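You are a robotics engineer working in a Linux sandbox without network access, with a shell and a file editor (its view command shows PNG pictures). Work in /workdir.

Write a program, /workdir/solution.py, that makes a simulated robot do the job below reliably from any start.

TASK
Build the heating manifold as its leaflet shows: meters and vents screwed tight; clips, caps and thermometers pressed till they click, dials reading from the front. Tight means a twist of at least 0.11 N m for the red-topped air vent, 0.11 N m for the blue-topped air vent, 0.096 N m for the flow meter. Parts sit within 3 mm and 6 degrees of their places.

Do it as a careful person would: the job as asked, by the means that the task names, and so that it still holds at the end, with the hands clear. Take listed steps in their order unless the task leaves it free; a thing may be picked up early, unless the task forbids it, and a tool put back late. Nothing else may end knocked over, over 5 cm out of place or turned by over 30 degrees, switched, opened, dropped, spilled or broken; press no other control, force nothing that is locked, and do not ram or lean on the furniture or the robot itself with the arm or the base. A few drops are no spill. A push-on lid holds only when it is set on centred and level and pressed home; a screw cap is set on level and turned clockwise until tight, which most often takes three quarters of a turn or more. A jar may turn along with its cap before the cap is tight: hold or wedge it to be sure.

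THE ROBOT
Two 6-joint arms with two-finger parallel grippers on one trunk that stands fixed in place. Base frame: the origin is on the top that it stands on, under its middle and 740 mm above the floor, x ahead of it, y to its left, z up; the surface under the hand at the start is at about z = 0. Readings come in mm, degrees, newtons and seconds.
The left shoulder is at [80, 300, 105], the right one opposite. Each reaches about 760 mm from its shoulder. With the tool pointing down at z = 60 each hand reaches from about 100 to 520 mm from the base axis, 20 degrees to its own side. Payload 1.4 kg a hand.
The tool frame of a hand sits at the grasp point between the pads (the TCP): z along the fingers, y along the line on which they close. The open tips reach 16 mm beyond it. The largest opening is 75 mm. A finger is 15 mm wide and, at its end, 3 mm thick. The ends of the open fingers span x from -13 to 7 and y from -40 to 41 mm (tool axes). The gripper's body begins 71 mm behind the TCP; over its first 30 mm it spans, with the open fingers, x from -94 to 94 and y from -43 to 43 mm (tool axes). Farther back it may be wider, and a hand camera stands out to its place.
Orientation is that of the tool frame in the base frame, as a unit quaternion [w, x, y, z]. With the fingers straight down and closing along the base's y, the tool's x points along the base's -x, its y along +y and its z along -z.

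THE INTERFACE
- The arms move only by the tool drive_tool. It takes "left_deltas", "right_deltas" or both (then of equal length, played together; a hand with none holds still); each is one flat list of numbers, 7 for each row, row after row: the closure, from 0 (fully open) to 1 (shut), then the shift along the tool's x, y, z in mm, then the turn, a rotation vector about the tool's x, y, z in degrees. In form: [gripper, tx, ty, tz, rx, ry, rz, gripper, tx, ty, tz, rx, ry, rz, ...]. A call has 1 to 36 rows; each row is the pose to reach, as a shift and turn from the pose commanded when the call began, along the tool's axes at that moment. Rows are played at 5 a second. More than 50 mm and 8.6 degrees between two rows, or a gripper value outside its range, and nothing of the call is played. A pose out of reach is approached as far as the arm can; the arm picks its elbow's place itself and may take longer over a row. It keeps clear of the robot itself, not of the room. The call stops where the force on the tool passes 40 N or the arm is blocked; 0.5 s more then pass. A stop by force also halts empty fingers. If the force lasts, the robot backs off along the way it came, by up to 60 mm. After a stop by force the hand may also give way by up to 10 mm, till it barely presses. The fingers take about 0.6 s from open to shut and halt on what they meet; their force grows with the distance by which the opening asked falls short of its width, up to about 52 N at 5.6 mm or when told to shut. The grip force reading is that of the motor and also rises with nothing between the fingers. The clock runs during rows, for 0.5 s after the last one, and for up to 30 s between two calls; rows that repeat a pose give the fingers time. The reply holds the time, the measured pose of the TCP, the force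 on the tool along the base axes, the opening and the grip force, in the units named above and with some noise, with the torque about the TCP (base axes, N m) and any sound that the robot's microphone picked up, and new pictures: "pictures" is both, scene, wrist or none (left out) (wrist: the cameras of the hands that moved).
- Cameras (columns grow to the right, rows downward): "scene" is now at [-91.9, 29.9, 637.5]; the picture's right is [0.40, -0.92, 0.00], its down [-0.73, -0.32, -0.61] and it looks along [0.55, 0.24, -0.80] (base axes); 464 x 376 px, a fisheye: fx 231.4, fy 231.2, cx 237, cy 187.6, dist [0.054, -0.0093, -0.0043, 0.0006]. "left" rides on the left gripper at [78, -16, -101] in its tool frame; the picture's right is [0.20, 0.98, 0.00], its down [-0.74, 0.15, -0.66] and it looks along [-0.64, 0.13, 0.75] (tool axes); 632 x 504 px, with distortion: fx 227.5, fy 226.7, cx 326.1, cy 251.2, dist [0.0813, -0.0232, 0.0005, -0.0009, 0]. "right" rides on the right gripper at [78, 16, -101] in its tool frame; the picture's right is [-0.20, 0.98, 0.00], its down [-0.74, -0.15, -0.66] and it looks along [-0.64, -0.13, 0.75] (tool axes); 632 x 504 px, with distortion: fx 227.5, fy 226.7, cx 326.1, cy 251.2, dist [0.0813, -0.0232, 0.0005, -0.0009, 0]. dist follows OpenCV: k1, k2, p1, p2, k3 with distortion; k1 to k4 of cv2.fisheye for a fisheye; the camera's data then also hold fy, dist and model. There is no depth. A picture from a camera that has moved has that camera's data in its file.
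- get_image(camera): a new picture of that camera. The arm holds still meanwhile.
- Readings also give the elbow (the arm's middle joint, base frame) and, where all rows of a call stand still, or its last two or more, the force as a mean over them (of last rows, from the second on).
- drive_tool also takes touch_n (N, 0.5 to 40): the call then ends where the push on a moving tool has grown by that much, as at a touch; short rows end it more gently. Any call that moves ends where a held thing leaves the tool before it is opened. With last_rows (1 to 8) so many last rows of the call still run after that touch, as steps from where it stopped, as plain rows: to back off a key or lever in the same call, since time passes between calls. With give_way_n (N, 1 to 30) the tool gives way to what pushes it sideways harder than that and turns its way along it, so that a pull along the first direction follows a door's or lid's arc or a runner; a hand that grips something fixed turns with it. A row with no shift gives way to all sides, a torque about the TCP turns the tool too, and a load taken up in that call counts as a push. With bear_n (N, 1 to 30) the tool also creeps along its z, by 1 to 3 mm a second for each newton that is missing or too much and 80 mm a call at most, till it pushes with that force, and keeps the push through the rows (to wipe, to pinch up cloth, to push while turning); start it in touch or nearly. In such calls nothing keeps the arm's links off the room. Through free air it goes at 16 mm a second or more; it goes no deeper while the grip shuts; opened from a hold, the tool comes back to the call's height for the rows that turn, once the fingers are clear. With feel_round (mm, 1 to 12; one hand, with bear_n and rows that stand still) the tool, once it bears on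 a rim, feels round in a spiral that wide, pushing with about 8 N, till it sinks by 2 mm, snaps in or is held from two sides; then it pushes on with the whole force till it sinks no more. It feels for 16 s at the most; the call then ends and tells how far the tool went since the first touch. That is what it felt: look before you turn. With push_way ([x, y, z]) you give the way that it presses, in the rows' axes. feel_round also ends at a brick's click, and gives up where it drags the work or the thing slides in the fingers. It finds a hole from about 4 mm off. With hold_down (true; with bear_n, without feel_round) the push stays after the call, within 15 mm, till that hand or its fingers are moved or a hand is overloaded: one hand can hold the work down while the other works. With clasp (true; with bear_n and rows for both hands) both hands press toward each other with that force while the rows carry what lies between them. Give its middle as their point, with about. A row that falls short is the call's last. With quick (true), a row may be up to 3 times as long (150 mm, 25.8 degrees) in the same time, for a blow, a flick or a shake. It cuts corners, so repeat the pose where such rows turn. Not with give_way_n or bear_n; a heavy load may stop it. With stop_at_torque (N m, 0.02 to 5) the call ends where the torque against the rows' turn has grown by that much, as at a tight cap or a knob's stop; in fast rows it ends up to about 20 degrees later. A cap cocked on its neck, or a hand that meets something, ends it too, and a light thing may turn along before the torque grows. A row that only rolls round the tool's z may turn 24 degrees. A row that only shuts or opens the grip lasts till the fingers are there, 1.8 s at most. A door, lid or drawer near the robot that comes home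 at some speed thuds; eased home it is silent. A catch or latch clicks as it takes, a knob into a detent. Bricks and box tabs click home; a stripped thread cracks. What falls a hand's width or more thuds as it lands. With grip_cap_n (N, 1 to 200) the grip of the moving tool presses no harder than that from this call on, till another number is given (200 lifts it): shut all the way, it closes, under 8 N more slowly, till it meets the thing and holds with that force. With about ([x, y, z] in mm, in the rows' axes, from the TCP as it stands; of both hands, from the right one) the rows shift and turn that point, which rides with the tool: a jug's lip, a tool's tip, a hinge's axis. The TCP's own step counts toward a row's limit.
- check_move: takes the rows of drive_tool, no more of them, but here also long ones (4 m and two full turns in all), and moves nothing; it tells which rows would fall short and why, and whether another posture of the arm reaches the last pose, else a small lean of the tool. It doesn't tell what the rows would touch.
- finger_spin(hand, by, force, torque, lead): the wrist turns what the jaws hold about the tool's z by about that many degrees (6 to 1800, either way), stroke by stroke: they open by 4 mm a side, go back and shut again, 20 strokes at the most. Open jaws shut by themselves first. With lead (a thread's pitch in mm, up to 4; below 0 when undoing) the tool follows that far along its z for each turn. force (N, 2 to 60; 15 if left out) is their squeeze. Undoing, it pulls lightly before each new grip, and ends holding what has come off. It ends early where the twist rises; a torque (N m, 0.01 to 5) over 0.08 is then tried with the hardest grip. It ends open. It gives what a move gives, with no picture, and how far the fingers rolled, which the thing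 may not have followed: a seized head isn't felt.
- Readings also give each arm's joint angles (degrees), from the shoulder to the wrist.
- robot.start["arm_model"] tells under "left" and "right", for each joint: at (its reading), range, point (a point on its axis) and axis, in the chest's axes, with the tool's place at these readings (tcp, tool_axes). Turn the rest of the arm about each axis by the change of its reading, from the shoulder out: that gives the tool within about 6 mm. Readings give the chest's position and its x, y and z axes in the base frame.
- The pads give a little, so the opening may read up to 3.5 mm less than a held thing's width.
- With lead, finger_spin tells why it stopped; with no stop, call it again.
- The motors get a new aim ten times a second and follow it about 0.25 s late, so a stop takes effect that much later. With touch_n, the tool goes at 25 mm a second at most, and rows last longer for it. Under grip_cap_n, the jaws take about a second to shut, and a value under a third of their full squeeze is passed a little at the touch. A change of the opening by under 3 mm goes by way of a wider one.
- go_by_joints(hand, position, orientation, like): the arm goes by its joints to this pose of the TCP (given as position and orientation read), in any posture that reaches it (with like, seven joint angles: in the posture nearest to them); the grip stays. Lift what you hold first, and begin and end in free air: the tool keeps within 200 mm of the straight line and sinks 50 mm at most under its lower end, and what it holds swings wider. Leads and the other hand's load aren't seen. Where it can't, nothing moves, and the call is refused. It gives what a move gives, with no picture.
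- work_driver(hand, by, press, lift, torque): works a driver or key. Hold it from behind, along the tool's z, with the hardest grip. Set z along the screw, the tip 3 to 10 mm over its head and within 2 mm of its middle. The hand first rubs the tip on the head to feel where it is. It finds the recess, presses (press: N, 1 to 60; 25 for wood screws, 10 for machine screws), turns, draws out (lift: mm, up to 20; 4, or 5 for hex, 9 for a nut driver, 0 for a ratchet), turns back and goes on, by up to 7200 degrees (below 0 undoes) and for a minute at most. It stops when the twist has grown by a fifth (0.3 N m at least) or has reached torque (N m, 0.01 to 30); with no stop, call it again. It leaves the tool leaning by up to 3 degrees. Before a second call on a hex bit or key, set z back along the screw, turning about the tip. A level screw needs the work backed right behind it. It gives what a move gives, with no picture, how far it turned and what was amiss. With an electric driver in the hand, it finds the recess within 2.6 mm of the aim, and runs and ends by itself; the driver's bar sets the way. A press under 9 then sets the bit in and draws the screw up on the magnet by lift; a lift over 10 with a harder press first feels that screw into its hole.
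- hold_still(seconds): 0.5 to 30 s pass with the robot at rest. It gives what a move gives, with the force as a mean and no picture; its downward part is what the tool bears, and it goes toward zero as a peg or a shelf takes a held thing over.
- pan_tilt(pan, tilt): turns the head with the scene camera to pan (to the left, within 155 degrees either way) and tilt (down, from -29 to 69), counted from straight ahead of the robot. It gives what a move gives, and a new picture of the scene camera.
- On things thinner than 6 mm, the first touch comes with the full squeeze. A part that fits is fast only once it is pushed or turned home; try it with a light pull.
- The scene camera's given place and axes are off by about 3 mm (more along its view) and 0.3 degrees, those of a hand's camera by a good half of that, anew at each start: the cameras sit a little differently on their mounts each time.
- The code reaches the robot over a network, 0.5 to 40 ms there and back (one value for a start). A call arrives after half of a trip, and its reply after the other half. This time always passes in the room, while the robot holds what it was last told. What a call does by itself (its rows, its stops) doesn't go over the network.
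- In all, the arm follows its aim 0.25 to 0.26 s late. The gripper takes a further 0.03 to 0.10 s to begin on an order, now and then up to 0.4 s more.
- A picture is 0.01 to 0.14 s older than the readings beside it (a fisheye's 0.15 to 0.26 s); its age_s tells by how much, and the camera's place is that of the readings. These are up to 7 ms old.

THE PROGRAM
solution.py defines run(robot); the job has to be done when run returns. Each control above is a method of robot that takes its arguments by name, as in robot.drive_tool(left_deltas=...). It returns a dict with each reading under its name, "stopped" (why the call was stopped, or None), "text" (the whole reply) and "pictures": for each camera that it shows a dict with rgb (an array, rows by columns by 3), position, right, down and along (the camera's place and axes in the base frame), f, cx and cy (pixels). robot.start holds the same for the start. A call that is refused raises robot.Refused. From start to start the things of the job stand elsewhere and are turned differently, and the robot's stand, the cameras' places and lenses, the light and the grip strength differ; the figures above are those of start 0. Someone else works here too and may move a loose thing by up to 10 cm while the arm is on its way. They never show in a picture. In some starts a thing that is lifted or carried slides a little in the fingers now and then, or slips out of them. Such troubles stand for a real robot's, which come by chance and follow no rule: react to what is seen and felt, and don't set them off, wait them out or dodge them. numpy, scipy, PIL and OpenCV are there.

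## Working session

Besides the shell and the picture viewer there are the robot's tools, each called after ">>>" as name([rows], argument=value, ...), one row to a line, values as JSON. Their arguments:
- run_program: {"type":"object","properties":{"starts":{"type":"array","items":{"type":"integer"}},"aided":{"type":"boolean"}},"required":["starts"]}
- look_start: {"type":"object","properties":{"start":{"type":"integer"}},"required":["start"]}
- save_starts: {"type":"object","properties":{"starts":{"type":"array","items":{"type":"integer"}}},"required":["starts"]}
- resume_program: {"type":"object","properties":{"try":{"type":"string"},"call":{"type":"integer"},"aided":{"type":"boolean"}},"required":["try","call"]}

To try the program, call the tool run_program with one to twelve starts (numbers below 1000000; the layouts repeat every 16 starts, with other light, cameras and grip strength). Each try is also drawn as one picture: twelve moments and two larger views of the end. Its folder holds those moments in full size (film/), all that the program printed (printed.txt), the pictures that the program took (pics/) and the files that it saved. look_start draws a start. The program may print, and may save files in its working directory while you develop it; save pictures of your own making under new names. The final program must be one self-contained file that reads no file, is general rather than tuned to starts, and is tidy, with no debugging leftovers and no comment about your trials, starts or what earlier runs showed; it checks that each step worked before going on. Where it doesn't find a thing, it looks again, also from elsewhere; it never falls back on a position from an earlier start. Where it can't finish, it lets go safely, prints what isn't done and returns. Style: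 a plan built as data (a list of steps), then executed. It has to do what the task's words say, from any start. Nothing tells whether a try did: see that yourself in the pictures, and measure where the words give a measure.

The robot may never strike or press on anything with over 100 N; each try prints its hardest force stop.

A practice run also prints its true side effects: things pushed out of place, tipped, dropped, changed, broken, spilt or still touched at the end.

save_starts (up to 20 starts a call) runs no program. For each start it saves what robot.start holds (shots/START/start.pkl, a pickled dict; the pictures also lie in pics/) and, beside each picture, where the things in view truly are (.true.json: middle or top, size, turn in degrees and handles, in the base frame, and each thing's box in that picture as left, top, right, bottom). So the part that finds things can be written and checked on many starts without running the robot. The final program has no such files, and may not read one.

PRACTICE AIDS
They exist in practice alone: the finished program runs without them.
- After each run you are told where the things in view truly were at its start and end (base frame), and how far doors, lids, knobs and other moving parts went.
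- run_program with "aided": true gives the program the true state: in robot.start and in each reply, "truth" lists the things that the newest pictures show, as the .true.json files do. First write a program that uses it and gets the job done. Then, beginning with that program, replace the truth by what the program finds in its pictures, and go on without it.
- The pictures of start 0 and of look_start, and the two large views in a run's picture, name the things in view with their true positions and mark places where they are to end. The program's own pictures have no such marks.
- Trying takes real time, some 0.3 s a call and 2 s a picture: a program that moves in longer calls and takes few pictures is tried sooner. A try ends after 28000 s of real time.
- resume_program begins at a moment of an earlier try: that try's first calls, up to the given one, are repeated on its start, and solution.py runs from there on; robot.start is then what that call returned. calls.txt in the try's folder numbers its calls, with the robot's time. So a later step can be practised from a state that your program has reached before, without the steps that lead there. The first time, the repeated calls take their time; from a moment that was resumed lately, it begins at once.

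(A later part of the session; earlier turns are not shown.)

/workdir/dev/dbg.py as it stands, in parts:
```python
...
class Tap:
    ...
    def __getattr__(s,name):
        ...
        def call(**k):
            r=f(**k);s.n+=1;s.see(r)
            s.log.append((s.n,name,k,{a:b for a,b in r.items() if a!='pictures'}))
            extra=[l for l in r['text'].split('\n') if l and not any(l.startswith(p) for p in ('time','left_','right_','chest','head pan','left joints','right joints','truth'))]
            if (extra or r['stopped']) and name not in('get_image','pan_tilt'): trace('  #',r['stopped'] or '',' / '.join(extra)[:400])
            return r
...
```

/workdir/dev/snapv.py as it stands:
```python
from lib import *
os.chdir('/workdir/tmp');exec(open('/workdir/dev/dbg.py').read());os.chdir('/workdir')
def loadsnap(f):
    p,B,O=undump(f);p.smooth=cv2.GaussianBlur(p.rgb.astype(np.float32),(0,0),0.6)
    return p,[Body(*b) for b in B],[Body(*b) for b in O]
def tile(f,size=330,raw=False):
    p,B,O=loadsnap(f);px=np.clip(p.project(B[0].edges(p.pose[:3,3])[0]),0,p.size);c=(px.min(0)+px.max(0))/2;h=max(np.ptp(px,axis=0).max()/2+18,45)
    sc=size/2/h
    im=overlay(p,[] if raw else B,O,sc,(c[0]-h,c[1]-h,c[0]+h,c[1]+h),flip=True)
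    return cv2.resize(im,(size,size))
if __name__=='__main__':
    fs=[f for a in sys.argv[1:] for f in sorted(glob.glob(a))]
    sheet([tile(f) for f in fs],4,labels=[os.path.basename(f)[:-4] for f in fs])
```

>>> run_program(starts=[2,4,7], aided=true)

```text
start 2: the program ran to its end; ended at 361 s after 194 calls; force stops 0; side effects: none; picture: runs/015_start2/film.png
truly, at the start (base frame, mm): red-ended manifold bar middle [349.0, 306.0, 42.0], turned 2.0 degrees; blue-ended manifold bar middle [351.0, 226.0, 42.0], turned 2.0 degrees; valve insert middle [166.0, -218.0, 15.0], turned -180.0 degrees; valve insert middle [196.0, -306.0, 15.0], turned -34.0 degrees; valve insert middle [162.0, -443.0, 15.0], turned -163.0 degrees; bar clip middle [265.0, -287.0, 42.0], turned -90.0 degrees; bar clip middle [265.0, -349.0, 42.0], turned -90.0 degrees; bar clip middle [265.0, -411.0, 42.0], turned -90.0 degrees; bar clip middle [245.0, -478.0, 42.0], turned -121.0 degrees; flow meter middle [400.0, -287.0, 38.0], turned -90.0 degrees; flow meter middle [400.0, -349.0, 38.0], turned -90.0 degrees; flow meter middle [400.0, -411.0, 38.0], turned -90.0 degrees; valve cap middle [467.0, -287.0, 32.0], turned -90.0 degrees; valve cap middle [448.0, -348.0, 32.0], turned -17.0 degrees; valve cap middle [467.0, -411.0, 32.0], turned -90.0 degrees; red-topped air vent middle [115.0, -520.0, 30.0], turned 68.0 degrees
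truly, at the end (base frame, mm): red-ended manifold bar middle [383.0, -69.0, 49.0], turned -90.0 degrees; blue-ended manifold bar middle [287.0, -69.0, 49.0], turned -91.0 degrees; valve insert middle [196.0, -306.0, 15.0], turned -34.0 degrees; valve insert middle [162.0, -443.0, 15.0], turned -163.0 degrees; bar clip middle [265.0, -287.0, 42.0], turned -90.0 degrees; bar clip middle [265.0, -349.0, 42.0], turned -90.0 degrees; bar clip middle [265.0, -411.0, 42.0], turned -90.0 degrees; bar clip middle [245.0, -478.0, 42.0], turned -121.0 degrees; flow meter middle [400.0, -287.0, 38.0], turned -90.0 degrees; flow meter middle [400.0, -349.0, 38.0], turned -90.0 degrees; flow meter middle [400.0, -411.0, 38.0], turned -90.0 degrees; valve cap middle [287.0, -70.0, 84.0], turned -31.0 degrees; valve cap middle [448.0, -348.0, 32.0], turned -17.0 degrees; valve cap middle [467.0, -411.0, 32.0], turned -90.0 degrees; blue-topped air vent middle [285.0, -191.0, 95.0], turned -46.0 degrees; dial thermometer middle [404.0, 150.0, 22.0], turned -88.0 degrees

start 4: the program ran to its end; ended at 374 s after 196 calls; force stops 0; side effects: none; picture: runs/015_start4/film.png
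truly, at the start (base frame, mm): red-ended manifold bar middle [356.0, 479.0, 42.0], turned -1.0 degrees; blue-ended manifold bar middle [355.0, 399.0, 42.0], turned -1.0 degrees; valve insert middle [200.0, -175.0, 15.0], turned 146.0 degrees; valve insert middle [279.0, -414.0, 15.0], turned 89.0 degrees; bar clip middle [276.0, -129.0, 42.0], turned 164.0 degrees; bar clip middle [265.0, -199.0, 42.0], turned -90.0 degrees; bar clip middle [265.0, -261.0, 42.0], turned -90.0 degrees; bar clip middle [265.0, -323.0, 42.0], turned -90.0 degrees; flow meter middle [400.0, -137.0, 38.0], turned -90.0 degrees; flow meter middle [400.0, -199.0, 38.0], turned -90.0 degrees; flow meter middle [400.0, -261.0, 38.0], turned -90.0 degrees; valve cap middle [485.0, -131.0, 32.0], turned -94.0 degrees; valve cap middle [467.0, -199.0, 32.0], turned -90.0 degrees; valve cap middle [467.0, -261.0, 32.0], turned -90.0 degrees; red-topped air vent middle [483.0, -58.0, 30.0], turned 158.0 degrees; blue-topped air vent middle [153.0, -199.0, 30.0], turned 68.0 degrees
truly, at the end (base frame, mm): red-ended manifold bar middle [383.0, 82.0, 49.0], turned -90.0 degrees; blue-ended manifold bar middle [287.0, 82.0, 49.0], turned -90.0 degrees; valve insert middle [200.0, -175.0, 15.0], turned 146.0 degrees; valve insert middle [279.0, -414.0, 15.0], turned 89.0 degrees; bar clip middle [276.0, -129.0, 42.0], turned 164.0 degrees; bar clip middle [265.0, -199.0, 42.0], turned -90.0 degrees; bar clip middle [265.0, -261.0, 42.0], turned -90.0 degrees; bar clip middle [265.0, -323.0, 42.0], turned -90.0 degrees; flow meter middle [400.0, -137.0, 38.0], turned -90.0 degrees; flow meter middle [400.0, -199.0, 38.0], turned -90.0 degrees; flow meter middle [400.0, -261.0, 38.0], turned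 -90.0 degrees; valve cap middle [287.0, 81.0, 84.0], turned -30.0 degrees; valve cap middle [467.0, -199.0, 32.0], turned -90.0 degrees; valve cap middle [467.0, -261.0, 32.0], turned -90.0 degrees; red-topped air vent middle [483.0, -58.0, 30.0], turned 158.0 degrees; blue-topped air vent middle [287.0, -40.0, 95.0], turned 60.0 degrees

start 7: the program ran to its end; ended at 426 s after 211 calls; force stops 2, the hardest at 43 N; side effects: none; picture: runs/015_start7/film.png
truly, at the start (base frame, mm): red-ended manifold bar middle [341.0, 613.0, 42.0], turned 2.0 degrees; blue-ended manifold bar middle [343.0, 533.0, 42.0], turned 2.0 degrees; valve insert middle [139.0, 159.0, 15.0], turned -66.0 degrees; valve insert middle [202.0, 121.0, 15.0], turned -38.0 degrees; bar clip middle [265.0, 13.0, 42.0], turned -90.0 degrees; bar clip middle [265.0, -49.0, 42.0], turned -90.0 degrees; bar clip middle [263.0, -95.0, 42.0], turned 95.0 degrees; bar clip middle [257.0, -168.0, 42.0], turned 20.0 degrees; flow meter middle [400.0, 13.0, 38.0], turned -90.0 degrees; flow meter middle [400.0, -49.0, 38.0], turned -90.0 degrees; flow meter middle [400.0, -111.0, 38.0], turned -90.0 degrees; valve cap middle [467.0, 13.0, 32.0], turned -90.0 degrees; valve cap middle [454.0, -57.0, 32.0], turned -29.0 degrees; valve cap middle [467.0, -111.0, 32.0], turned -90.0 degrees; red-topped air vent middle [198.0, -35.0, 30.0], turned -10.0 degrees; blue-topped air vent middle [171.0, -198.0, 30.0], turned 68.0 degrees
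truly, at the end (base frame, mm): red-ended manifold bar middle [383.0, 231.0, 49.0], turned -89.0 degrees; blue-ended manifold bar middle [348.0, 33.0, 54.0], turned -25.0 degrees; valve insert middle [139.0, 159.0, 15.0], turned -66.0 degrees; valve insert middle [195.0, 219.0, 15.0], turned -38.0 degrees; bar clip middle [265.0, 13.0, 42.0], turned -90.0 degrees; bar clip middle [265.0, -49.0, 42.0], turned -90.0 degrees; bar clip middle [263.0, -95.0, 42.0], turned 95.0 degrees; bar clip middle [257.0, -168.0, 42.0], turned 20.0 degrees; flow meter middle [443.0, 64.0, 11.0], turned 110.0 degrees; flow meter middle [400.0, -111.0, 38.0], turned -90.0 degrees; valve cap middle [475.0, 12.0, 32.0], turned -92.0 degrees; valve cap middle [521.0, -63.0, 16.0], turned -88.0 degrees; valve cap middle [471.0, -116.0, 32.0], turned -104.0 degrees; red-topped air vent middle [198.0, -35.0, 30.0], turned -10.0 degrees; blue-topped air vent middle [313.0, 80.0, 21.0], turned -95.0 degrees; dial thermometer middle [397.0, 457.0, 22.0], turned -88.0 degrees
```

```bash
cd /workdir; for s in 2 4 7; do echo "--- $s"; grep -v "view\|checkpoint\|lifted" runs/015_start$s/trace.txt | sed "s/'name': //; s/'size': \[[^]]*\], //; s/'centre': //" | cut -c1-200 | awk '/insert/{f=1} f'; done
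```

```text
--- 2
59 == valve insert left 22.50 5.57 True
61 hover 0.70 [0.5 -0.4 0.0 0.0 0.0 0.0]
62 came [1.8 0.4 -0.9 0.1 0.2 0.2]
63 down 0.60 [0.0 -0.3 0.0 0.0 0.0 0.0] [1.0 0.0 -1.8 0.2 0.2 0.2]
64 shut 18.50 [1.1 0.3 -2.1 0.3 0.3 0.2]
67 gauge 0.72 [-0.1 0.1 -0.5 -0.0 -0.2 -0.0] [-0.7 -1.3 -3.9 -0.0 -0.2 -0.0]
68 came [-1.0 -1.2 -1.2 -0.1 -0.0 -0.1]
69 came [0.9 0.8 -0.6 0.1 0.0 -0.1]
70 came [0.0 -0.3 -0.3 -0.1 -0.1 -0.3]
72 push 2 [1.2 0.7 -1.3 0.2 -0.2 -0.0] [-1.0 -0.1 -0.4] 18.50
73 push 6 [1.5 1.4 -2.5 0.4 -0.2 -0.0] [-2.0 2.6 2.5] 18.50
74 push 12 [0.7 1.9 -3.7 0.8 -0.1 0.0] [-1.9 0.2 9.3] 18.50
79 after 0.71 [0.1 0.3 -0.5 -0.0 0.0 0.0] [287.0 -69.7 65.2] {'valve insert', [287.0, -70.0, 80.0], 'yaw': -178.0, 'tilt': 0, 'foot_top_z': [65.0, 94.0]}
79 == valve cap right 37.50 6.00 True
82 hover 0.90 [0.2 -0.2 0.0 0.0 0.0 0.0]
83 came [-0.3 -0.2 -1.3 0.2 0.1 -0.1]
84 down 0.55 [0.6 0.1 0.0 0.0 0.0 0.0] [0.3 0.5 -1.8 0.1 0.1 -0.0]
85 shut 31.80 [-0.7 0.4 -1.2 0.1 0.4 -0.0]
88 gauge 0.58 [-1.5 -0.1 0.5 0.2 -2.1 -0.1] [-0.0 -0.7 -6.4 -1.4 0.9 0.0]
89 came [-0.5 -0.4 -0.4 -0.2 0.1 0.1]
91 push 2 [1.1 0.5 0.9 0.3 -0.2 -0.0] [-0.4 -1.4 2.5] 31.80
92 push 5 [1.5 0.1 0.4 0.0 -0.3 0.0] [1.2 -0.4 5.7] 31.80
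93 push 9 [1.9 -1.3 -0.3 -0.3 -0.4 0.0] [-0.6 0.1 9.6] 31.80
94   #  heard: snap
94 push 14 [1.3 -3.0 -2.3 -0.8 -0.2 -0.0] [-1.9 -1.5 12.5] 31.80
95 push 20 [0.6 -4.7 -6.4 -1.5 0.2 -0.0] [1.3 -0.8 18.3] 31.80
100 after 0.83 [-0.3 -0.1 -0.4 -0.0 0.0 0.0] [287.1 -69.8 69.2] {'valve cap', [287.0, -70.0, 84.0], 'yaw': -30.0, 'tilt': 0, 'foot_top_z': [69.0, 99.0]}
100 == blue thermometer left 15 4.89 True
103 hover 0.93 [-1.5 1.5 0.0 0.0 0.0 0.0]
104 came [0.7 -0.4 0.5 0.0 -0.1 -0.0]
105 down 0.84 [0.1 -0.3 0.0 0.0 0.0 -0.0] [-0.2 -1.1 0.5 0.0 -0.1 -0.3]
106 shut 38.40 [-1.1 -1.0 0.5 0.0 0.2 -0.4]
109 gauge 0.85 [-0.0 0.0 0.9 0.1 0.6 -0.0] [-0.2 0.4 -8.0 -0.3 -0.7 0.3]
110 came [-0.1 -0.4 2.1 -0.3 -0.5 0.0]
111 came [0.2 -1.1 0.9 0.0 0.0 0.0]
112 came [0.7 1.0 0.1 0.3 0.2 0.2]
114 push 2 [0.4 0.3 4.9 -0.3 -0.4 -0.0] [0.0 -0.5 7.0] 38.40
115 push 5 [0.1 0.0 3.8 -0.2 -0.5 -0.1] [-0.4 0.8 7.8] 38.40
116   #  heard: snap
116 push 9 [0.3 0.8 -0.7 0.2 -0.0 -0.0] [1.3 -1.5 10.3] 38.40
117 push 14 [0.1 0.9 -1.2 0.3 -0.0 -0.1] [0.8 -1.2 14.6] 38.40
118 push 20 [0.3 2.1 -2.0 0.6 -0.1 -0.1] [0.1 -0.4 20.2] 38.40
123 after 0.90 [-0.3 -0.0 0.8 -0.3 -0.2 -0.0] [286.0 51.0 66.1] None
123 == blue vent right 30.00 4.59 True
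126 hover 0.59 [0.5 -0.5 0.0 0.0 0.0 0.0]
127 came [-1.6 -0.4 -3.0 -0.2 0.5 0.0]
128 down 0.40 [-0.0 0.5 0.0 0.0 0.0 0.0] [-1.3 0.8 -2.9 -0.2 0.6 0.1]
129 shut 27.70 [-0.9 0.1 -2.1 -0.3 0.4 0.0]
132 gauge 0.35 [-1.2 -0.1 1.5 0.1 -2.5 -0.0] [1.3 1.2 -2.8 -0.6 1.4 -0.0]
133 came [-0.1 0.5 0.7 0.1 -0.2 0.2]
135 push 2 [0.6 -0.2 0.8 0.0 -0.3 -0.0] [-0.6 -1.0 3.2] 27.70
136 push 5 [0.5 -0.5 0.7 -0.1 -0.2 0.0] [-0.8 -0.6 4.6] 27.70
141 after 0.63 [-0.9 0.5 1.1 0.8 -0.2 0.0] [287.2 -190.4 70.1] {'red-topped air vent', [115.0, -520.0, 30.0], 'yaw': 68.0, 'tilt': 0, 'foot_top_z': [0.0, 59.0]}
141 turning right 10.45 0.00 120
144 came [-0.9 0.6 -0.5 0.3 0.2 -0.1]
146  turn 120 True [-0.3 0.4 -1.9 -0.3 0.3 -119.3] [2.1 0.9 -0.8] [23.0 -6.0 5.0] 27.50 68.00
150  turn 240 True [-1.4 1.5 -0.8 -0.3 0.3 -119.4] [-1.1 -1.0 -1.2] [5.0 -7.0 5.0] 27.80 68.00
154  turn 360 True [-0.9 1.0 -0.5 -0.2 0.4 -119.5] [0.6 2.6 -0.6] [-3.0 -2.0 7.0] 27.80 68.00
158  turn 480 True [-0.7 1.0 -0.8 -0.1 0.5 -119.1] [0.7 2.0 1.4] [-6.0 -5.0 8.0] 27.90 68.00
162  turn 600 True [-1.3 1.0 -0.7 0.1 0.2 -119.5] [5.4 2.1 1.2] [-15.0 16.0 8.0] 27.60 68.00
166  turn 720 True [-1.0 0.8 -0.7 -0.3 0.3 -119.5] [0.1 1.4 0.3] [-3.0 9.0 6.0] 28.10 68.00
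170  turn 840 True [-1.2 0.9 -0.5 -0.2 0.4 -119.4] [4.7 2.2 0.5] [2.0 -1.0 12.0] 27.60 68.00
174  turn 960 True [-0.6 1.0 -0.9 -0.2 0.3 -119.1] [4.9 5.0 1.2] [-34.0 8.0 0.0] 27.50 68.00
178  turn 1080 True [-0.7 0.2 -1.0 -0.2 0.1 -118.5] [1.8 1.3 0.0] [3.0 3.0 20.0] 27.70 68.00
182   # stopped in row 3 (right hand): the torque grew by the amount asked; the commanded pose is now the measured one stopped in row 3 (right hand): the torque grew by the amount asked; the commanded
182  turn 1200 False [-1.8 -1.2 -0.1 -0.4 0.6 -14.0] [0.8 0.0 0.6] [0.0 -4.0 -8.0] 27.40 68.00
186   # stopped in row 2 (right hand): the torque grew by the amount asked; the commanded pose is now the measured one stopped in row 2 (right hand): the torque grew by the amount asked; the commanded
186  turn 1320 False [-0.7 -0.4 -0.0 -0.2 0.6 -1.4] [1.6 1.4 0.5] [-20.0 -7.0 -4.0] 27.20 68.00
190  turn 1440 True [-1.3 -0.4 -0.6 0.5 -0.3 -116.0] [0.6 1.5 -0.7] [-12.0 -14.0 72.0] 27.20 68.00
193 seen 0.69 [285.5 -191.3 68.0] {'red-topped air vent', [115.0, -520.0, 30.0], 'yaw': 68.0, 'tilt': 0, 'foot_top_z': [0.0, 59.0]}
--- 4
59 == valve insert left 22.50 5.07 True
61 hover 0.67 [0.3 -0.3 0.0 0.0 0.0 0.0]
62 came [0.3 -0.9 0.6 -0.3 -0.1 0.0]
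63 down 0.61 [0.1 -0.4 0.0 0.0 0.0 0.0] [0.9 -1.2 0.8 -0.2 -0.0 -0.0]
64 shut 18.80 [1.3 -0.6 1.4 -0.1 0.2 -0.0]
67 gauge 0.65 [-0.7 -0.1 0.6 -0.0 0.7 0.0] [0.9 2.2 -6.8 -1.0 -0.3 0.0]
68 came [0.4 0.1 0.2 -0.0 0.1 -0.0]
70 push 2 [0.2 -1.6 1.2 -0.4 -0.1 0.0] [-0.6 -0.2 2.4] 18.80
71 push 6 [0.2 -1.1 0.5 -0.2 -0.3 0.0] [-0.4 0.4 6.1] 18.80
72 push 12 [0.3 -0.5 -0.0 0.1 -0.4 -0.0] [1.4 0.9 11.7] 18.80
77 after 0.71 [-0.1 0.7 -3.1 0.1 -0.0 0.0] [287.2 79.7 64.5] {'valve insert', [287.0, 81.0, 80.0], 'yaw': -133.0, 'tilt': 0, 'foot_top_z': [65.0, 94.0]}
77 == valve cap right 45.00 7.77 True
80 hover 0.90 [0.9 -0.3 0.0 0.0 0.0 0.0]
81 came [0.9 -0.8 -0.6 0.3 -0.2 0.2]
82 down 0.48 [-0.1 0.1 0.0 0.0 0.0 0.0] [0.9 0.2 -0.9 0.3 -0.1 0.1]
83 shut 31.50 [0.7 -0.2 -1.2 0.1 -0.0 0.1]
86 gauge 0.42 [-0.9 0.2 1.3 -0.1 -0.4 0.1] [-1.1 -2.2 -5.1 -0.2 -0.2 -0.0]
87 came [0.7 0.4 0.5 0.2 -0.1 0.1]
88 came [0.9 -0.9 -0.9 -0.0 0.0 0.0]
89 came [1.1 -1.0 1.1 -0.1 0.1 -0.0]
91 push 2 [-0.8 1.8 0.4 0.3 -0.1 -0.0] [-1.3 -0.6 1.7] 31.90
92 push 5 [-2.2 1.9 -0.0 0.1 0.2 0.0] [-0.6 -0.2 5.6] 31.90
93 push 9 [-3.0 1.6 -1.3 -0.2 0.3 0.0] [0.6 0.3 8.0] 31.90
94   #  heard: snap
94 push 14 [-3.8 0.1 -4.1 -0.5 0.8 -0.0] [0.6 1.9 12.6] 32.00
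95   # stopped in row 3 (right hand): the arm was blocked; the commanded pose is now the measured one stops so far: 1 / stopped in row 3 (right hand): the arm was blocked; the commanded pose is now th
95 push 20 [-1.5 3.1 -0.5 0.4 0.0 -0.0] [0.1 2.3 0.7] 32.00
96   #  stops so far: 1
98   #  stops so far: 1
99   #  stops so far: 1
100 after 0.82 [-0.4 -0.8 0.2 -0.1 -0.2 -0.0] [287.7 80.9 68.9] {'valve cap', [287.0, 80.0, 84.0], 'yaw': -30.0, 'tilt': 0, 'foot_top_z': [69.0, 99.0]}
100 == blue thermometer left 30 5.15 True
101   #  stops so far: 1
102   #  stops so far: 1
103 hover 0.91 [-0.4 0.7 0.0 0.0 0.0 -0.0]
104   #  stops so far: 1
104 came [0.7 -0.6 -0.6 0.1 0.0 0.1]
105 down 0.71 [-0.1 0.1 0.0 0.0 0.0 -0.0] [1.1 -0.2 -0.6 0.1 0.1 -0.0]
106   #  stops so far: 1
106 shut 38.20 [0.6 -0.6 0.3 0.1 0.1 -0.0]
107   #  stops so far: 1
108   #  stops so far: 1
109 gauge 0.72 [0.6 -0.2 0.9 0.1 2.1 -0.1] [-0.3 -0.6 -6.4 -1.1 -2.1 0.0]
110   #  stops so far: 1
110 came [-0.6 0.1 -0.7 -0.2 0.1 0.2]
111   #  stops so far: 1
112   #  stops so far: 1
112 push 2 [0.3 -0.2 5.6 0.1 -0.5 -0.3] [-2.0 0.7 7.0] 38.20
113   #  stops so far: 1
113 push 5 [0.4 0.5 4.3 0.3 -0.4 -0.2] [-1.2 -0.1 7.9] 38.20
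114   #  heard: snap / stops so far: 1
114 push 9 [0.3 1.3 -0.8 0.6 0.3 -0.2] [-0.1 0.0 8.9] 38.20
115   #  stops so far: 1
115 push 14 [-0.1 2.9 -2.1 0.9 0.6 -0.2] [0.0 -2.0 14.4] 38.20
116   #  left hand out of reach, approached as far as the arm can: row 1 (row 1: the arm would meet the robot's body; short by 7.0 mm and 2.0 degrees) / stops so far: 1
116 push 20 [-1.5 4.3 -4.2 1.2 0.6 -0.1] [1.9 -1.3 16.1] 38.20
117   #  stops so far: 1
119   #  stops so far: 1
120   #  left hand out of reach, approached as far as the arm can: row 1 (row 1: the arm would meet the robot's body; short by 30.0 mm and 7.0 degrees) / stops so far: 1
121 after 0.52 [-0.6 -3.2 5.2 -0.0 0.5 0.0] [284.9 202.8 65.8] {'dial thermometer', [405.0, 321.0, 22.0], 'yaw': -91.0, 'tilt': 0, 'foot_top_z': [5.0, 38.0]}
121 == blue vent left 30.00 4.44 True
122   #  stops so far: 1
123 hover 0.61 [-0.1 -0.6 0.0 0.0 0.0 0.0]
124   #  stops so far: 1
124 came [1.7 1.0 -1.5 0.1 0.2 0.1]
125   #  stops so far: 1
125 came [-1.9 -0.8 0.6 -0.0 -0.2 -0.0]
126   #  stops so far: 1
126 came [-2.7 -0.0 -0.1 0.2 -0.1 -0.1]
127 down 0.46 [0.2 -0.3 0.0 0.0 0.0 0.0] [-2.6 -0.3 -0.1 0.1 -0.1 -0.1]
128   #  stops so far: 1
128 shut 27.20 [-2.2 0.5 -0.0 0.2 -0.1 -0.1]
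129   #  stops so far: 1
130   #  stops so far: 1
131 gauge 0.51 [-0.6 -0.4 -0.7 0.1 -3.4 -0.2] [4.9 -5.3 -3.8 1.8 1.2 -0.0]
132   #  stops so far: 1
132 came [0.5 1.8 -2.5 0.3 0.4 0.2]
133   #  stops so far: 1
133 came [0.5 0.7 -0.2 0.2 -0.1 0.1]
134   #  stops so far: 1
134 came [-0.9 -0.5 0.3 0.1 -0.2 -0.1]
135   #  stops so far: 1
136   #  stops so far: 1
136 push 2 [0.9 -0.1 1.9 -0.2 -0.0 0.0] [0.6 -1.7 4.0] 27.10
137   #  stops so far: 1
137 push 5 [1.1 0.4 1.4 -0.1 -0.1 -0.0] [0.4 -0.4 6.4] 27.10
138   #  stops so far: 1
140   #  stops so far: 1
141   #  stops so far: 1
142 after 0.68 [-1.1 -0.2 0.4 -0.2 -0.4 0.0] [286.7 -41.1 70.5] {'blue-topped air vent', [287.0, -41.0, 99.0], 'yaw': 59.0, 'tilt': 0, 'foot_top_z': [70.0, 129.0]}
142 turning right 10.49 7.50 120
143   #  stops so far: 1
144   #  stops so far: 1
146   #  stops so far: 1
146 came [0.2 -0.1 1.8 0.1 0.2 -0.4]
147   #  stops so far: 1
148   #  stops so far: 1
148  turn 120 True [-3.4 3.2 -2.6 -0.1 -0.0 -119.3] [-2.5 -3.9 -2.5] [-1.0 3.0 11.0] 27.40 -61.00
149   #  stops so far: 1
150   #  stops so far: 1
151   #  stops so far: 1
152   #  stops so far: 1
152  turn 240 True [-2.3 2.8 -0.3 -0.1 0.2 -119.3] [2.3 2.3 0.2] [11.0 -11.0 9.0] 27.70 180.00
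153   #  stops so far: 1
154   #  stops so far: 1
155   #  stops so far: 1
156   #  stops so far: 1
156  turn 360 True [-2.0 2.5 -0.8 0.3 -0.2 -119.2] [2.1 1.9 0.6] [5.0 6.0 8.0] 27.70 61.00
157   #  stops so far: 1
158   #  stops so far: 1
159   #  stops so far: 1
160   #  stops so far: 1
160  turn 480 True [-1.6 1.7 -0.7 0.2 -0.1 -119.2] [-1.6 -1.3 -0.3] [-19.0 0.0 11.0] 27.50 -58.00
161   #  stops so far: 1
162   #  stops so far: 1
163   #  stops so far: 1
164   #  stops so far: 1
164  turn 600 True [-1.8 2.4 -0.4 0.1 -0.2 -119.4] [1.9 2.4 1.4] [12.0 -2.0 7.0] 27.50 -177.00
165   #  stops so far: 1
166   #  stops so far: 1
167   #  stops so far: 1
168   #  stops so far: 1
168  turn 720 True [-1.6 2.3 0.3 0.3 -0.6 -119.6] [-1.5 -1.0 0.3] [6.0 3.0 12.0] 27.80 64.00
169   #  stops so far: 1
170   #  stops so far: 1
171   #  stops so far: 1
172   #  stops so far: 1
172  turn 840 True [-1.8 2.0 -0.2 0.2 -0.4 -119.4] [1.7 0.1 0.4] [23.0 2.0 8.0] 27.70 -55.00
173   #  stops so far: 1
174   #  stops so far: 1
175   #  stops so far: 1
176   #  stops so far: 1
176  turn 960 True [-2.8 2.5 -0.6 0.2 -0.5 -119.2] [-0.8 -1.2 0.4] [-1.0 6.0 8.0] 27.60 -175.00
177   #  stops so far: 1
178   #  stops so far: 1
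179   #  stops so far: 1
180   #  stops so far: 1
180  turn 1080 True [-2.6 2.7 -1.1 -0.2 -0.0 -118.3] [-0.6 -0.1 0.9] [21.0 -12.0 17.0] 27.70 68.00
181   #  stops so far: 1
182   #  stops so far: 1
183   #  stops so far: 1
184   # stopped in row 3 (right hand): the torque grew by the amount asked; the commanded pose is now the measured one stops so far: 1 / stopped in row 3 (right hand): the torque grew by the amount as
184  turn 1200 False [-1.2 2.2 1.0 0.2 -0.3 -11.8] [-0.4 0.9 -0.1] [-8.0 14.0 -16.0] 27.40 61.00
185   #  stops so far: 1
186   #  stops so far: 1
187   #  stops so far: 1
188   # stopped in row 3 (right hand): the torque grew by the amount asked; the commanded pose is now the measured one stops so far: 1 / stopped in row 3 (right hand): the torque grew by the amount as
188  turn 1320 False [-0.6 -2.8 -0.7 -0.5 0.4 -2.6] [-0.9 0.4 0.7] [-8.0 -3.0 -13.0] 27.40 63.00
189   #  stops so far: 1
190   #  stops so far: 1
191   #  stops so far: 1
192   # stopped in row 16 (right hand): the held thing left the tool; the commanded pose is now the measured one stops so far: 1 / stopped in row 16 (right hand): the held thing left the tool; the com
192  turn 1440 False [10.3 -13.1 3.3 1.4 -4.5 -119.6] [-0.2 0.4 -0.6] [0.0 -3.0 -3.0] 0.10 60.00
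193   #  stops so far: 1
194   #  stops so far: 1
195 seen 0.65 [286.5 -41.7 67.6] {'blue-topped air vent', [287.0, -40.0, 95.0], 'yaw': 60.0, 'tilt': 0, 'foot_top_z': [65.0, 124.0]}
196   #  stops so far: 1
--- 7
59 == valve insert left 15.00 5.13 True
61 hover 0.74 [0.3 -0.1 0.0 0.0 0.0 0.0]
62 came [-0.0 0.5 1.2 0.1 0.3 0.2]
63 down 0.07 [-0.2 0.2 0.0 0.0 0.0 0.0] [-0.6 -0.0 1.3 0.1 0.3 0.1]
64 shut 0.10 [-0.5 -0.2 1.8 -0.0 -0.0 -0.0]
67 gauge 0.19 [1.7 -0.0 1.3 0.0 -0.8 -0.0] [2.8 0.4 -6.2 0.5 0.6 -0.0]
68 came [-0.7 0.3 -0.4 0.2 0.1 -0.0]
69 came [-0.7 -0.1 -0.5 0.2 0.0 0.1]
70 came [-0.0 -0.7 -0.6 0.2 0.0 -0.1]
72 push 2 [-2.1 -0.5 -2.3 -0.1 0.5 0.0] [1.3 -0.6 0.7] 0.10
73 push 6 [-3.6 1.0 -5.2 0.3 1.2 0.0] [2.1 -1.5 1.7] 0.10
74 push 12 [-4.1 1.1 -9.0 0.6 1.7 0.0] [2.1 0.0 4.4] 0.10
79 after 0.20 [0.4 -0.5 1.1 0.1 0.0 -0.0] [284.0 230.4 58.8] {'valve insert', [195.0, 219.0, 15.0], 'yaw': -38.0, 'tilt': 0, 'foot_top_z': [0.0, 29.0]}
79 == valve cap left 37.50 5.95 True
81 hover 0.54 [0.8 0.7 0.0 0.0 0.0 0.0]
82   # stopped in row 4 (left hand): the arm was blocked (hand on something outside); the commanded pose is now the measured one stops so far: 1 / stopped in row 4 (left hand): the arm was blocked (ha
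82 came [119.0 -54.0 -76.3 -13.6 -22.1 4.6]
83   # stopped in row 10 (left hand): the force on the tool passed its limit at 43 N (the readings are from after the stop); the commanded pose is now the measured one stops so far: 2, the hardest at 
83 came [116.9 -48.1 -52.8 -10.8 -22.8 4.9]
84   # stopped in row 23 (left hand): the force on the tool passed its limit at 40 N (the readings are from after the stop); the commanded pose is now the measured one stops so far: 3, the hardest at 
84 came [-185.3 85.3 -26.7 25.1 38.0 -4.5]
85 down 0.00 [0.0 0.0 0.0 0.0 0.0 0.0] [-188.7 85.2 -25.8 25.3 38.4 -4.8]
86   #  stops so far: 3, the hardest at 43 N
86 shut 0.00 [-187.9 83.6 -22.5 24.5 38.1 -5.2]
87   #  stops so far: 3, the hardest at 43 N
88   #  stops so far: 3, the hardest at 43 N
89 gauge 0.00 [0.0 -0.0 -0.0 -0.0 0.0 -0.0] [193.4 -24.8 -21.2 -26.9 -38.5 -0.0]
90   #  stops so far: 3, the hardest at 43 N
90 came [0.1 0.2 0.2 -0.1 -0.1 -0.3]
91   #  stops so far: 3, the hardest at 43 N
92   #  stops so far: 3, the hardest at 43 N
92 push 2 [-1.9 0.9 -2.7 0.3 0.8 -0.0] [-0.4 -0.1 0.8] 0.00
93   #  stops so far: 3, the hardest at 43 N
93 push 5 [-5.8 2.9 -6.0 1.3 2.4 0.0] [0.6 -0.5 0.2] 0.00
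94   #  stops so far: 3, the hardest at 43 N
94 push 9 [-7.0 3.8 -8.8 2.0 2.5 -0.0] [1.2 -0.5 1.8] 0.00
95   #  stops so far: 3, the hardest at 43 N
95 push 14 [-7.3 4.6 -9.2 2.2 2.6 0.0] [0.9 -0.8 5.5] 0.00
96   #  stops so far: 3, the hardest at 43 N
96 push 20 [-7.6 5.2 -10.4 2.1 2.4 0.0] [0.7 -0.5 11.6] 0.00
97   #  stops so far: 3, the hardest at 43 N
99   #  stops so far: 3, the hardest at 43 N
100   #  stops so far: 3, the hardest at 43 N
101 after 0.00 [0.0 0.0 0.0 0.0 0.0 0.0] [279.7 235.1 59.9] {'valve cap', [475.0, 12.0, 32.0], 'yaw': -92.0, 'tilt': 0, 'foot_top_z': [17.0, 47.0]}
101 == blue thermometer left 15 4.79 True
102   #  stops so far: 3, the hardest at 43 N
103 hover 0.92 [-0.0 -0.0 0.0 0.0 0.0 0.0]
104   #  stops so far: 3, the hardest at 43 N
104 came [-0.1 -0.4 1.3 0.2 -0.1 -0.1]
105 down 0.84 [-0.3 -0.1 0.0 0.0 0.0 0.0] [0.1 -0.3 1.1 0.1 -0.0 -0.1]
106   #  stops so far: 3, the hardest at 43 N
106 shut 38.50 [0.4 0.0 1.7 0.1 -0.0 -0.2]
107   #  stops so far: 3, the hardest at 43 N
108   #  stops so far: 3, the hardest at 43 N
109 gauge 0.74 [0.0 0.3 0.5 0.0 0.9 -0.0] [0.5 -1.9 -7.6 0.2 -1.2 0.2]
110   #  stops so far: 3, the hardest at 43 N
110 came [-0.3 1.7 -0.4 0.1 0.1 -0.1]
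111   #  stops so far: 3, the hardest at 43 N
111 came [-0.5 0.6 -0.9 -0.1 0.1 0.0]
112   #  stops so far: 3, the hardest at 43 N
112 came [0.1 -0.6 0.8 -0.1 -0.2 -0.0]
113   #  stops so far: 3, the hardest at 43 N
114   #  stops so far: 3, the hardest at 43 N
114 push 2 [-2.5 -1.5 -2.5 -0.0 0.6 0.2] [-0.3 0.5 0.1] 38.50
115   #  stops so far: 3, the hardest at 43 N
115 push 5 [-9.3 -2.5 -7.6 -0.3 2.3 0.2] [-2.0 -1.0 -0.3] 38.50
116   #  stops so far: 3, the hardest at 43 N
116 push 9 [-16.0 -3.8 -12.3 -0.8 4.2 0.2] [-0.8 0.5 0.5] 38.50
117   #  stops so far: 3, the hardest at 43 N
117 push 14 [-28.6 -6.8 -21.0 -1.4 7.6 0.2] [-1.0 -0.2 -0.3] 38.50
118   #  stops so far: 3, the hardest at 43 N
118 push 20 [-40.8 -9.3 -26.4 -2.0 10.3 0.1] [0.6 -0.5 0.2] 38.50
119   #  stops so far: 3, the hardest at 43 N
121   #  stops so far: 3, the hardest at 43 N
122   #  stops so far: 3, the hardest at 43 N
123 after 0.16 [-2.3 -2.4 -4.4 0.6 -0.1 -0.1] [242.1 338.8 33.9] None
123 == blue vent left 22.50 4.09 True
124   #  stops so far: 3, the hardest at 43 N
125 hover 0.59 [0.2 -0.7 0.0 0.0 0.0 0.0]
126   #  stops so far: 3, the hardest at 43 N
126 came [0.1 1.0 -4.1 0.1 0.2 0.2]
127 down 0.46 [-0.3 -0.3 0.0 0.0 0.0 0.0] [-0.8 -0.0 -4.2 0.1 0.2 0.1]
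128   #  stops so far: 3, the hardest at 43 N
128 shut 27.20 [-0.3 -0.5 -1.5 0.3 0.0 0.1]
129   #  stops so far: 3, the hardest at 43 N
130   #  stops so far: 3, the hardest at 43 N
131 gauge 0.46 [0.3 0.1 -0.6 0.2 -2.1 -0.0] [4.3 -0.4 -6.9 1.1 1.1 -0.0]
132   #  stops so far: 3, the hardest at 43 N
132 came [-1.5 -0.7 1.4 -0.0 -0.1 -0.1]
133   #  stops so far: 3, the hardest at 43 N
133 came [-0.9 -1.3 -0.3 0.1 -0.3 -0.3]
134   #  stops so far: 3, the hardest at 43 N
134 came [-0.6 1.5 -0.8 0.0 0.4 -0.0]
135   #  stops so far: 3, the hardest at 43 N
136   #  stops so far: 3, the hardest at 43 N
136 push 2 [-3.2 1.9 -5.7 0.7 1.0 0.0] [-0.5 0.6 -0.3] 27.20
137   #  stops so far: 3, the hardest at 43 N
137 push 5 [-8.8 6.5 -9.5 1.8 2.3 0.0] [-0.3 -0.1 -0.4] 27.20
138   #  stops so far: 3, the hardest at 43 N
140   #  stops so far: 3, the hardest at 43 N
141   #  stops so far: 3, the hardest at 43 N
142 after 0.12 [-0.4 -0.5 -1.3 0.1 0.1 -0.0] [278.8 115.2 55.9] {'blue-topped air vent', [313.0, 80.0, 21.0], 'yaw': -95.0, 'tilt': 92, 'foot_top_z': [1.0, 41.0]}
142 turning left 10.05 15.00 120
143   #  stops so far: 3, the hardest at 43 N
145   #  stops so far: 3, the hardest at 43 N
145 came [0.3 1.4 -0.1 -0.2 -0.1 0.2]
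146   #  stops so far: 3, the hardest at 43 N
147   #  stops so far: 3, the hardest at 43 N
147  turn 120 True [1.6 1.4 -0.9 0.1 0.2 -120.1] [-4.7 4.0 -3.3] [-5.0 -1.0 3.0] 0.00 -95.00
148   #  stops so far: 3, the hardest at 43 N
149   #  stops so far: 3, the hardest at 43 N
150   #  stops so far: 3, the hardest at 43 N
151   #  stops so far: 3, the hardest at 43 N
151  turn 240 True [2.0 2.3 -0.4 0.1 0.4 -120.0] [-3.3 0.2 -0.1] [3.0 -8.0 9.0] 0.10 -95.00
152   #  stops so far: 3, the hardest at 43 N
153   #  stops so far: 3, the hardest at 43 N
154   #  stops so far: 3, the hardest at 43 N
155   #  stops so far: 3, the hardest at 43 N
155  turn 360 True [0.8 2.2 -0.9 -0.0 0.1 -119.7] [-2.7 0.8 -2.8] [-3.0 -3.0 7.0] 0.00 -95.00
156   #  stops so far: 3, the hardest at 43 N
157   #  stops so far: 3, the hardest at 43 N
158   #  stops so far: 3, the hardest at 43 N
159   #  stops so far: 3, the hardest at 43 N
159  turn 480 True [1.5 0.4 -0.6 0.1 0.2 -120.2] [1.5 -1.3 0.0] [-2.0 0.0 2.0] 0.00 -95.00
160   #  stops so far: 3, the hardest at 43 N
161   #  stops so far: 3, the hardest at 43 N
162   #  stops so far: 3, the hardest at 43 N
163   #  stops so far: 3, the hardest at 43 N
163  turn 600 True [2.2 1.4 -0.9 -0.1 0.2 -119.9] [0.5 -1.6 2.1] [4.0 5.0 7.0] 0.00 -95.00
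164   #  stops so far: 3, the hardest at 43 N
165   #  stops so far: 3, the hardest at 43 N
166   #  stops so far: 3, the hardest at 43 N
167   #  stops so far: 3, the hardest at 43 N
167  turn 720 True [2.1 1.4 -1.9 0.2 0.2 -119.6] [-3.0 1.0 -2.7] [0.0 -5.0 7.0] 0.00 -95.00
168   #  stops so far: 3, the hardest at 43 N
169   #  stops so far: 3, the hardest at 43 N
170   #  stops so far: 3, the hardest at 43 N
171   #  stops so far: 3, the hardest at 43 N
171  turn 840 True [1.1 1.5 -1.0 -0.2 0.4 -119.8] [-1.6 1.7 -0.8] [2.0 -1.0 5.0] 0.00 -95.00
172   #  stops so far: 3, the hardest at 43 N
173   #  stops so far: 3, the hardest at 43 N
174   #  stops so far: 3, the hardest at 43 N
175   #  stops so far: 3, the hardest at 43 N
175  turn 960 True [1.3 1.9 -0.5 0.1 -0.0 -119.7] [-2.3 0.8 -1.0] [1.0 -2.0 4.0] 0.00 -95.00
176   #  stops so far: 3, the hardest at 43 N
177   #  stops so far: 3, the hardest at 43 N
178   #  stops so far: 3, the hardest at 43 N
179   #  stops so far: 3, the hardest at 43 N
179  turn 1080 True [2.1 2.3 -0.8 -0.2 0.3 -119.9] [-4.1 1.8 -2.2] [2.0 -10.0 7.0] 0.00 -95.00
180   #  stops so far: 3, the hardest at 43 N
181   #  stops so far: 3, the hardest at 43 N
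182   #  stops so far: 3, the hardest at 43 N
183   #  stops so far: 3, the hardest at 43 N
183  turn 1200 True [1.5 1.4 -2.3 -0.1 0.4 -119.8] [-2.3 1.2 -1.2] [0.0 -5.0 3.0] 0.20 -95.00
184   #  stops so far: 3, the hardest at 43 N
185   #  stops so far: 3, the hardest at 43 N
186   #  stops so far: 3, the hardest at 43 N
187   #  stops so far: 3, the hardest at 43 N
187  turn 1320 True [1.0 0.8 -1.2 0.1 0.2 -120.1] [3.8 -3.0 1.1] [2.0 5.0 9.0] 0.00 -95.00
188   #  stops so far: 3, the hardest at 43 N
189   #  stops so far: 3, the hardest at 43 N
190   #  stops so far: 3, the hardest at 43 N
191   #  stops so far: 3, the hardest at 43 N
191  turn 1440 True [0.8 0.7 -1.5 0.1 0.2 -120.2] [2.5 -0.7 1.5] [1.0 9.0 8.0] 0.20 -95.00
192   #  stops so far: 3, the hardest at 43 N
193   #  stops so far: 3, the hardest at 43 N
194   #  stops so far: 3, the hardest at 43 N
195   #  stops so far: 3, the hardest at 43 N
195  turn 1560 True [0.9 1.5 -1.7 -0.1 0.3 -119.7] [-2.5 1.9 -1.6] [-1.0 -3.0 3.0] 0.20 -95.00
196   #  stops so far: 3, the hardest at 43 N
197   #  stops so far: 3, the hardest at 43 N
198   #  stops so far: 3, the hardest at 43 N
199   #  stops so far: 3, the hardest at 43 N
199  turn 1680 True [1.0 1.0 -0.9 -0.2 0.2 -119.9] [0.5 -0.5 1.6] [2.0 -2.0 2.0] 0.00 -95.00
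200   #  stops so far: 3, the hardest at 43 N
201   #  stops so far: 3, the hardest at 43 N
202   #  stops so far: 3, the hardest at 43 N
203   #  stops so far: 3, the hardest at 43 N
203  turn 1800 True [1.0 2.3 -1.3 -0.2 0.5 -120.1] [-4.5 2.5 -3.4] [1.0 -12.0 7.0] 0.10 -95.00
204   #  stops so far: 3, the hardest at 43 N
205   #  stops so far: 3, the hardest at 43 N
206   #  stops so far: 3, the hardest at 43 N
207   #  stops so far: 3, the hardest at 43 N
207  turn 1920 True [1.6 1.3 -1.9 -0.0 0.4 -120.0] [-2.7 1.3 -0.2] [-3.0 3.0 0.0] 0.00 -95.00
208   #  stops so far: 3, the hardest at 43 N
209   #  stops so far: 3, the hardest at 43 N
210 seen 0.22 [278.6 116.0 57.1] {'blue-topped air vent', [313.0, 80.0, 21.0], 'yaw': -95.0, 'tilt': 92, 'foot_top_z': [1.0, 41.0]}
211   #  stops so far: 3, the hardest at 43 N
```

```bash
cd /workdir; export OMP_NUM_THREADS=1 OPENBLAS_NUM_THREADS=1
sed -i "s/'right joints','truth'))\]/'right joints','truth','stop'))]/; s/trace('  #',r\['stopped'\] or '',' \/ '.join(extra)\[:400\])/trace('  #',(r['stopped'] or '').replace('; the commanded pose is now the measured one','')[:110],' \/ '.join(extra)[:160])/" dev/dbg.py; grep -n "trace('  #'" dev/dbg.py | cut -c1-80
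python dev/snapv.py 'runs/015_start[24]/snaps/*gauge*' 'runs/015_start4/snaps/012[37]*' 'runs/015_start4/snaps/0195*' 'runs/015_start4/snaps/0082*'
```

```text
16:            if (extra or r['stopped']) and name not in('get_image','pan_tilt'
```

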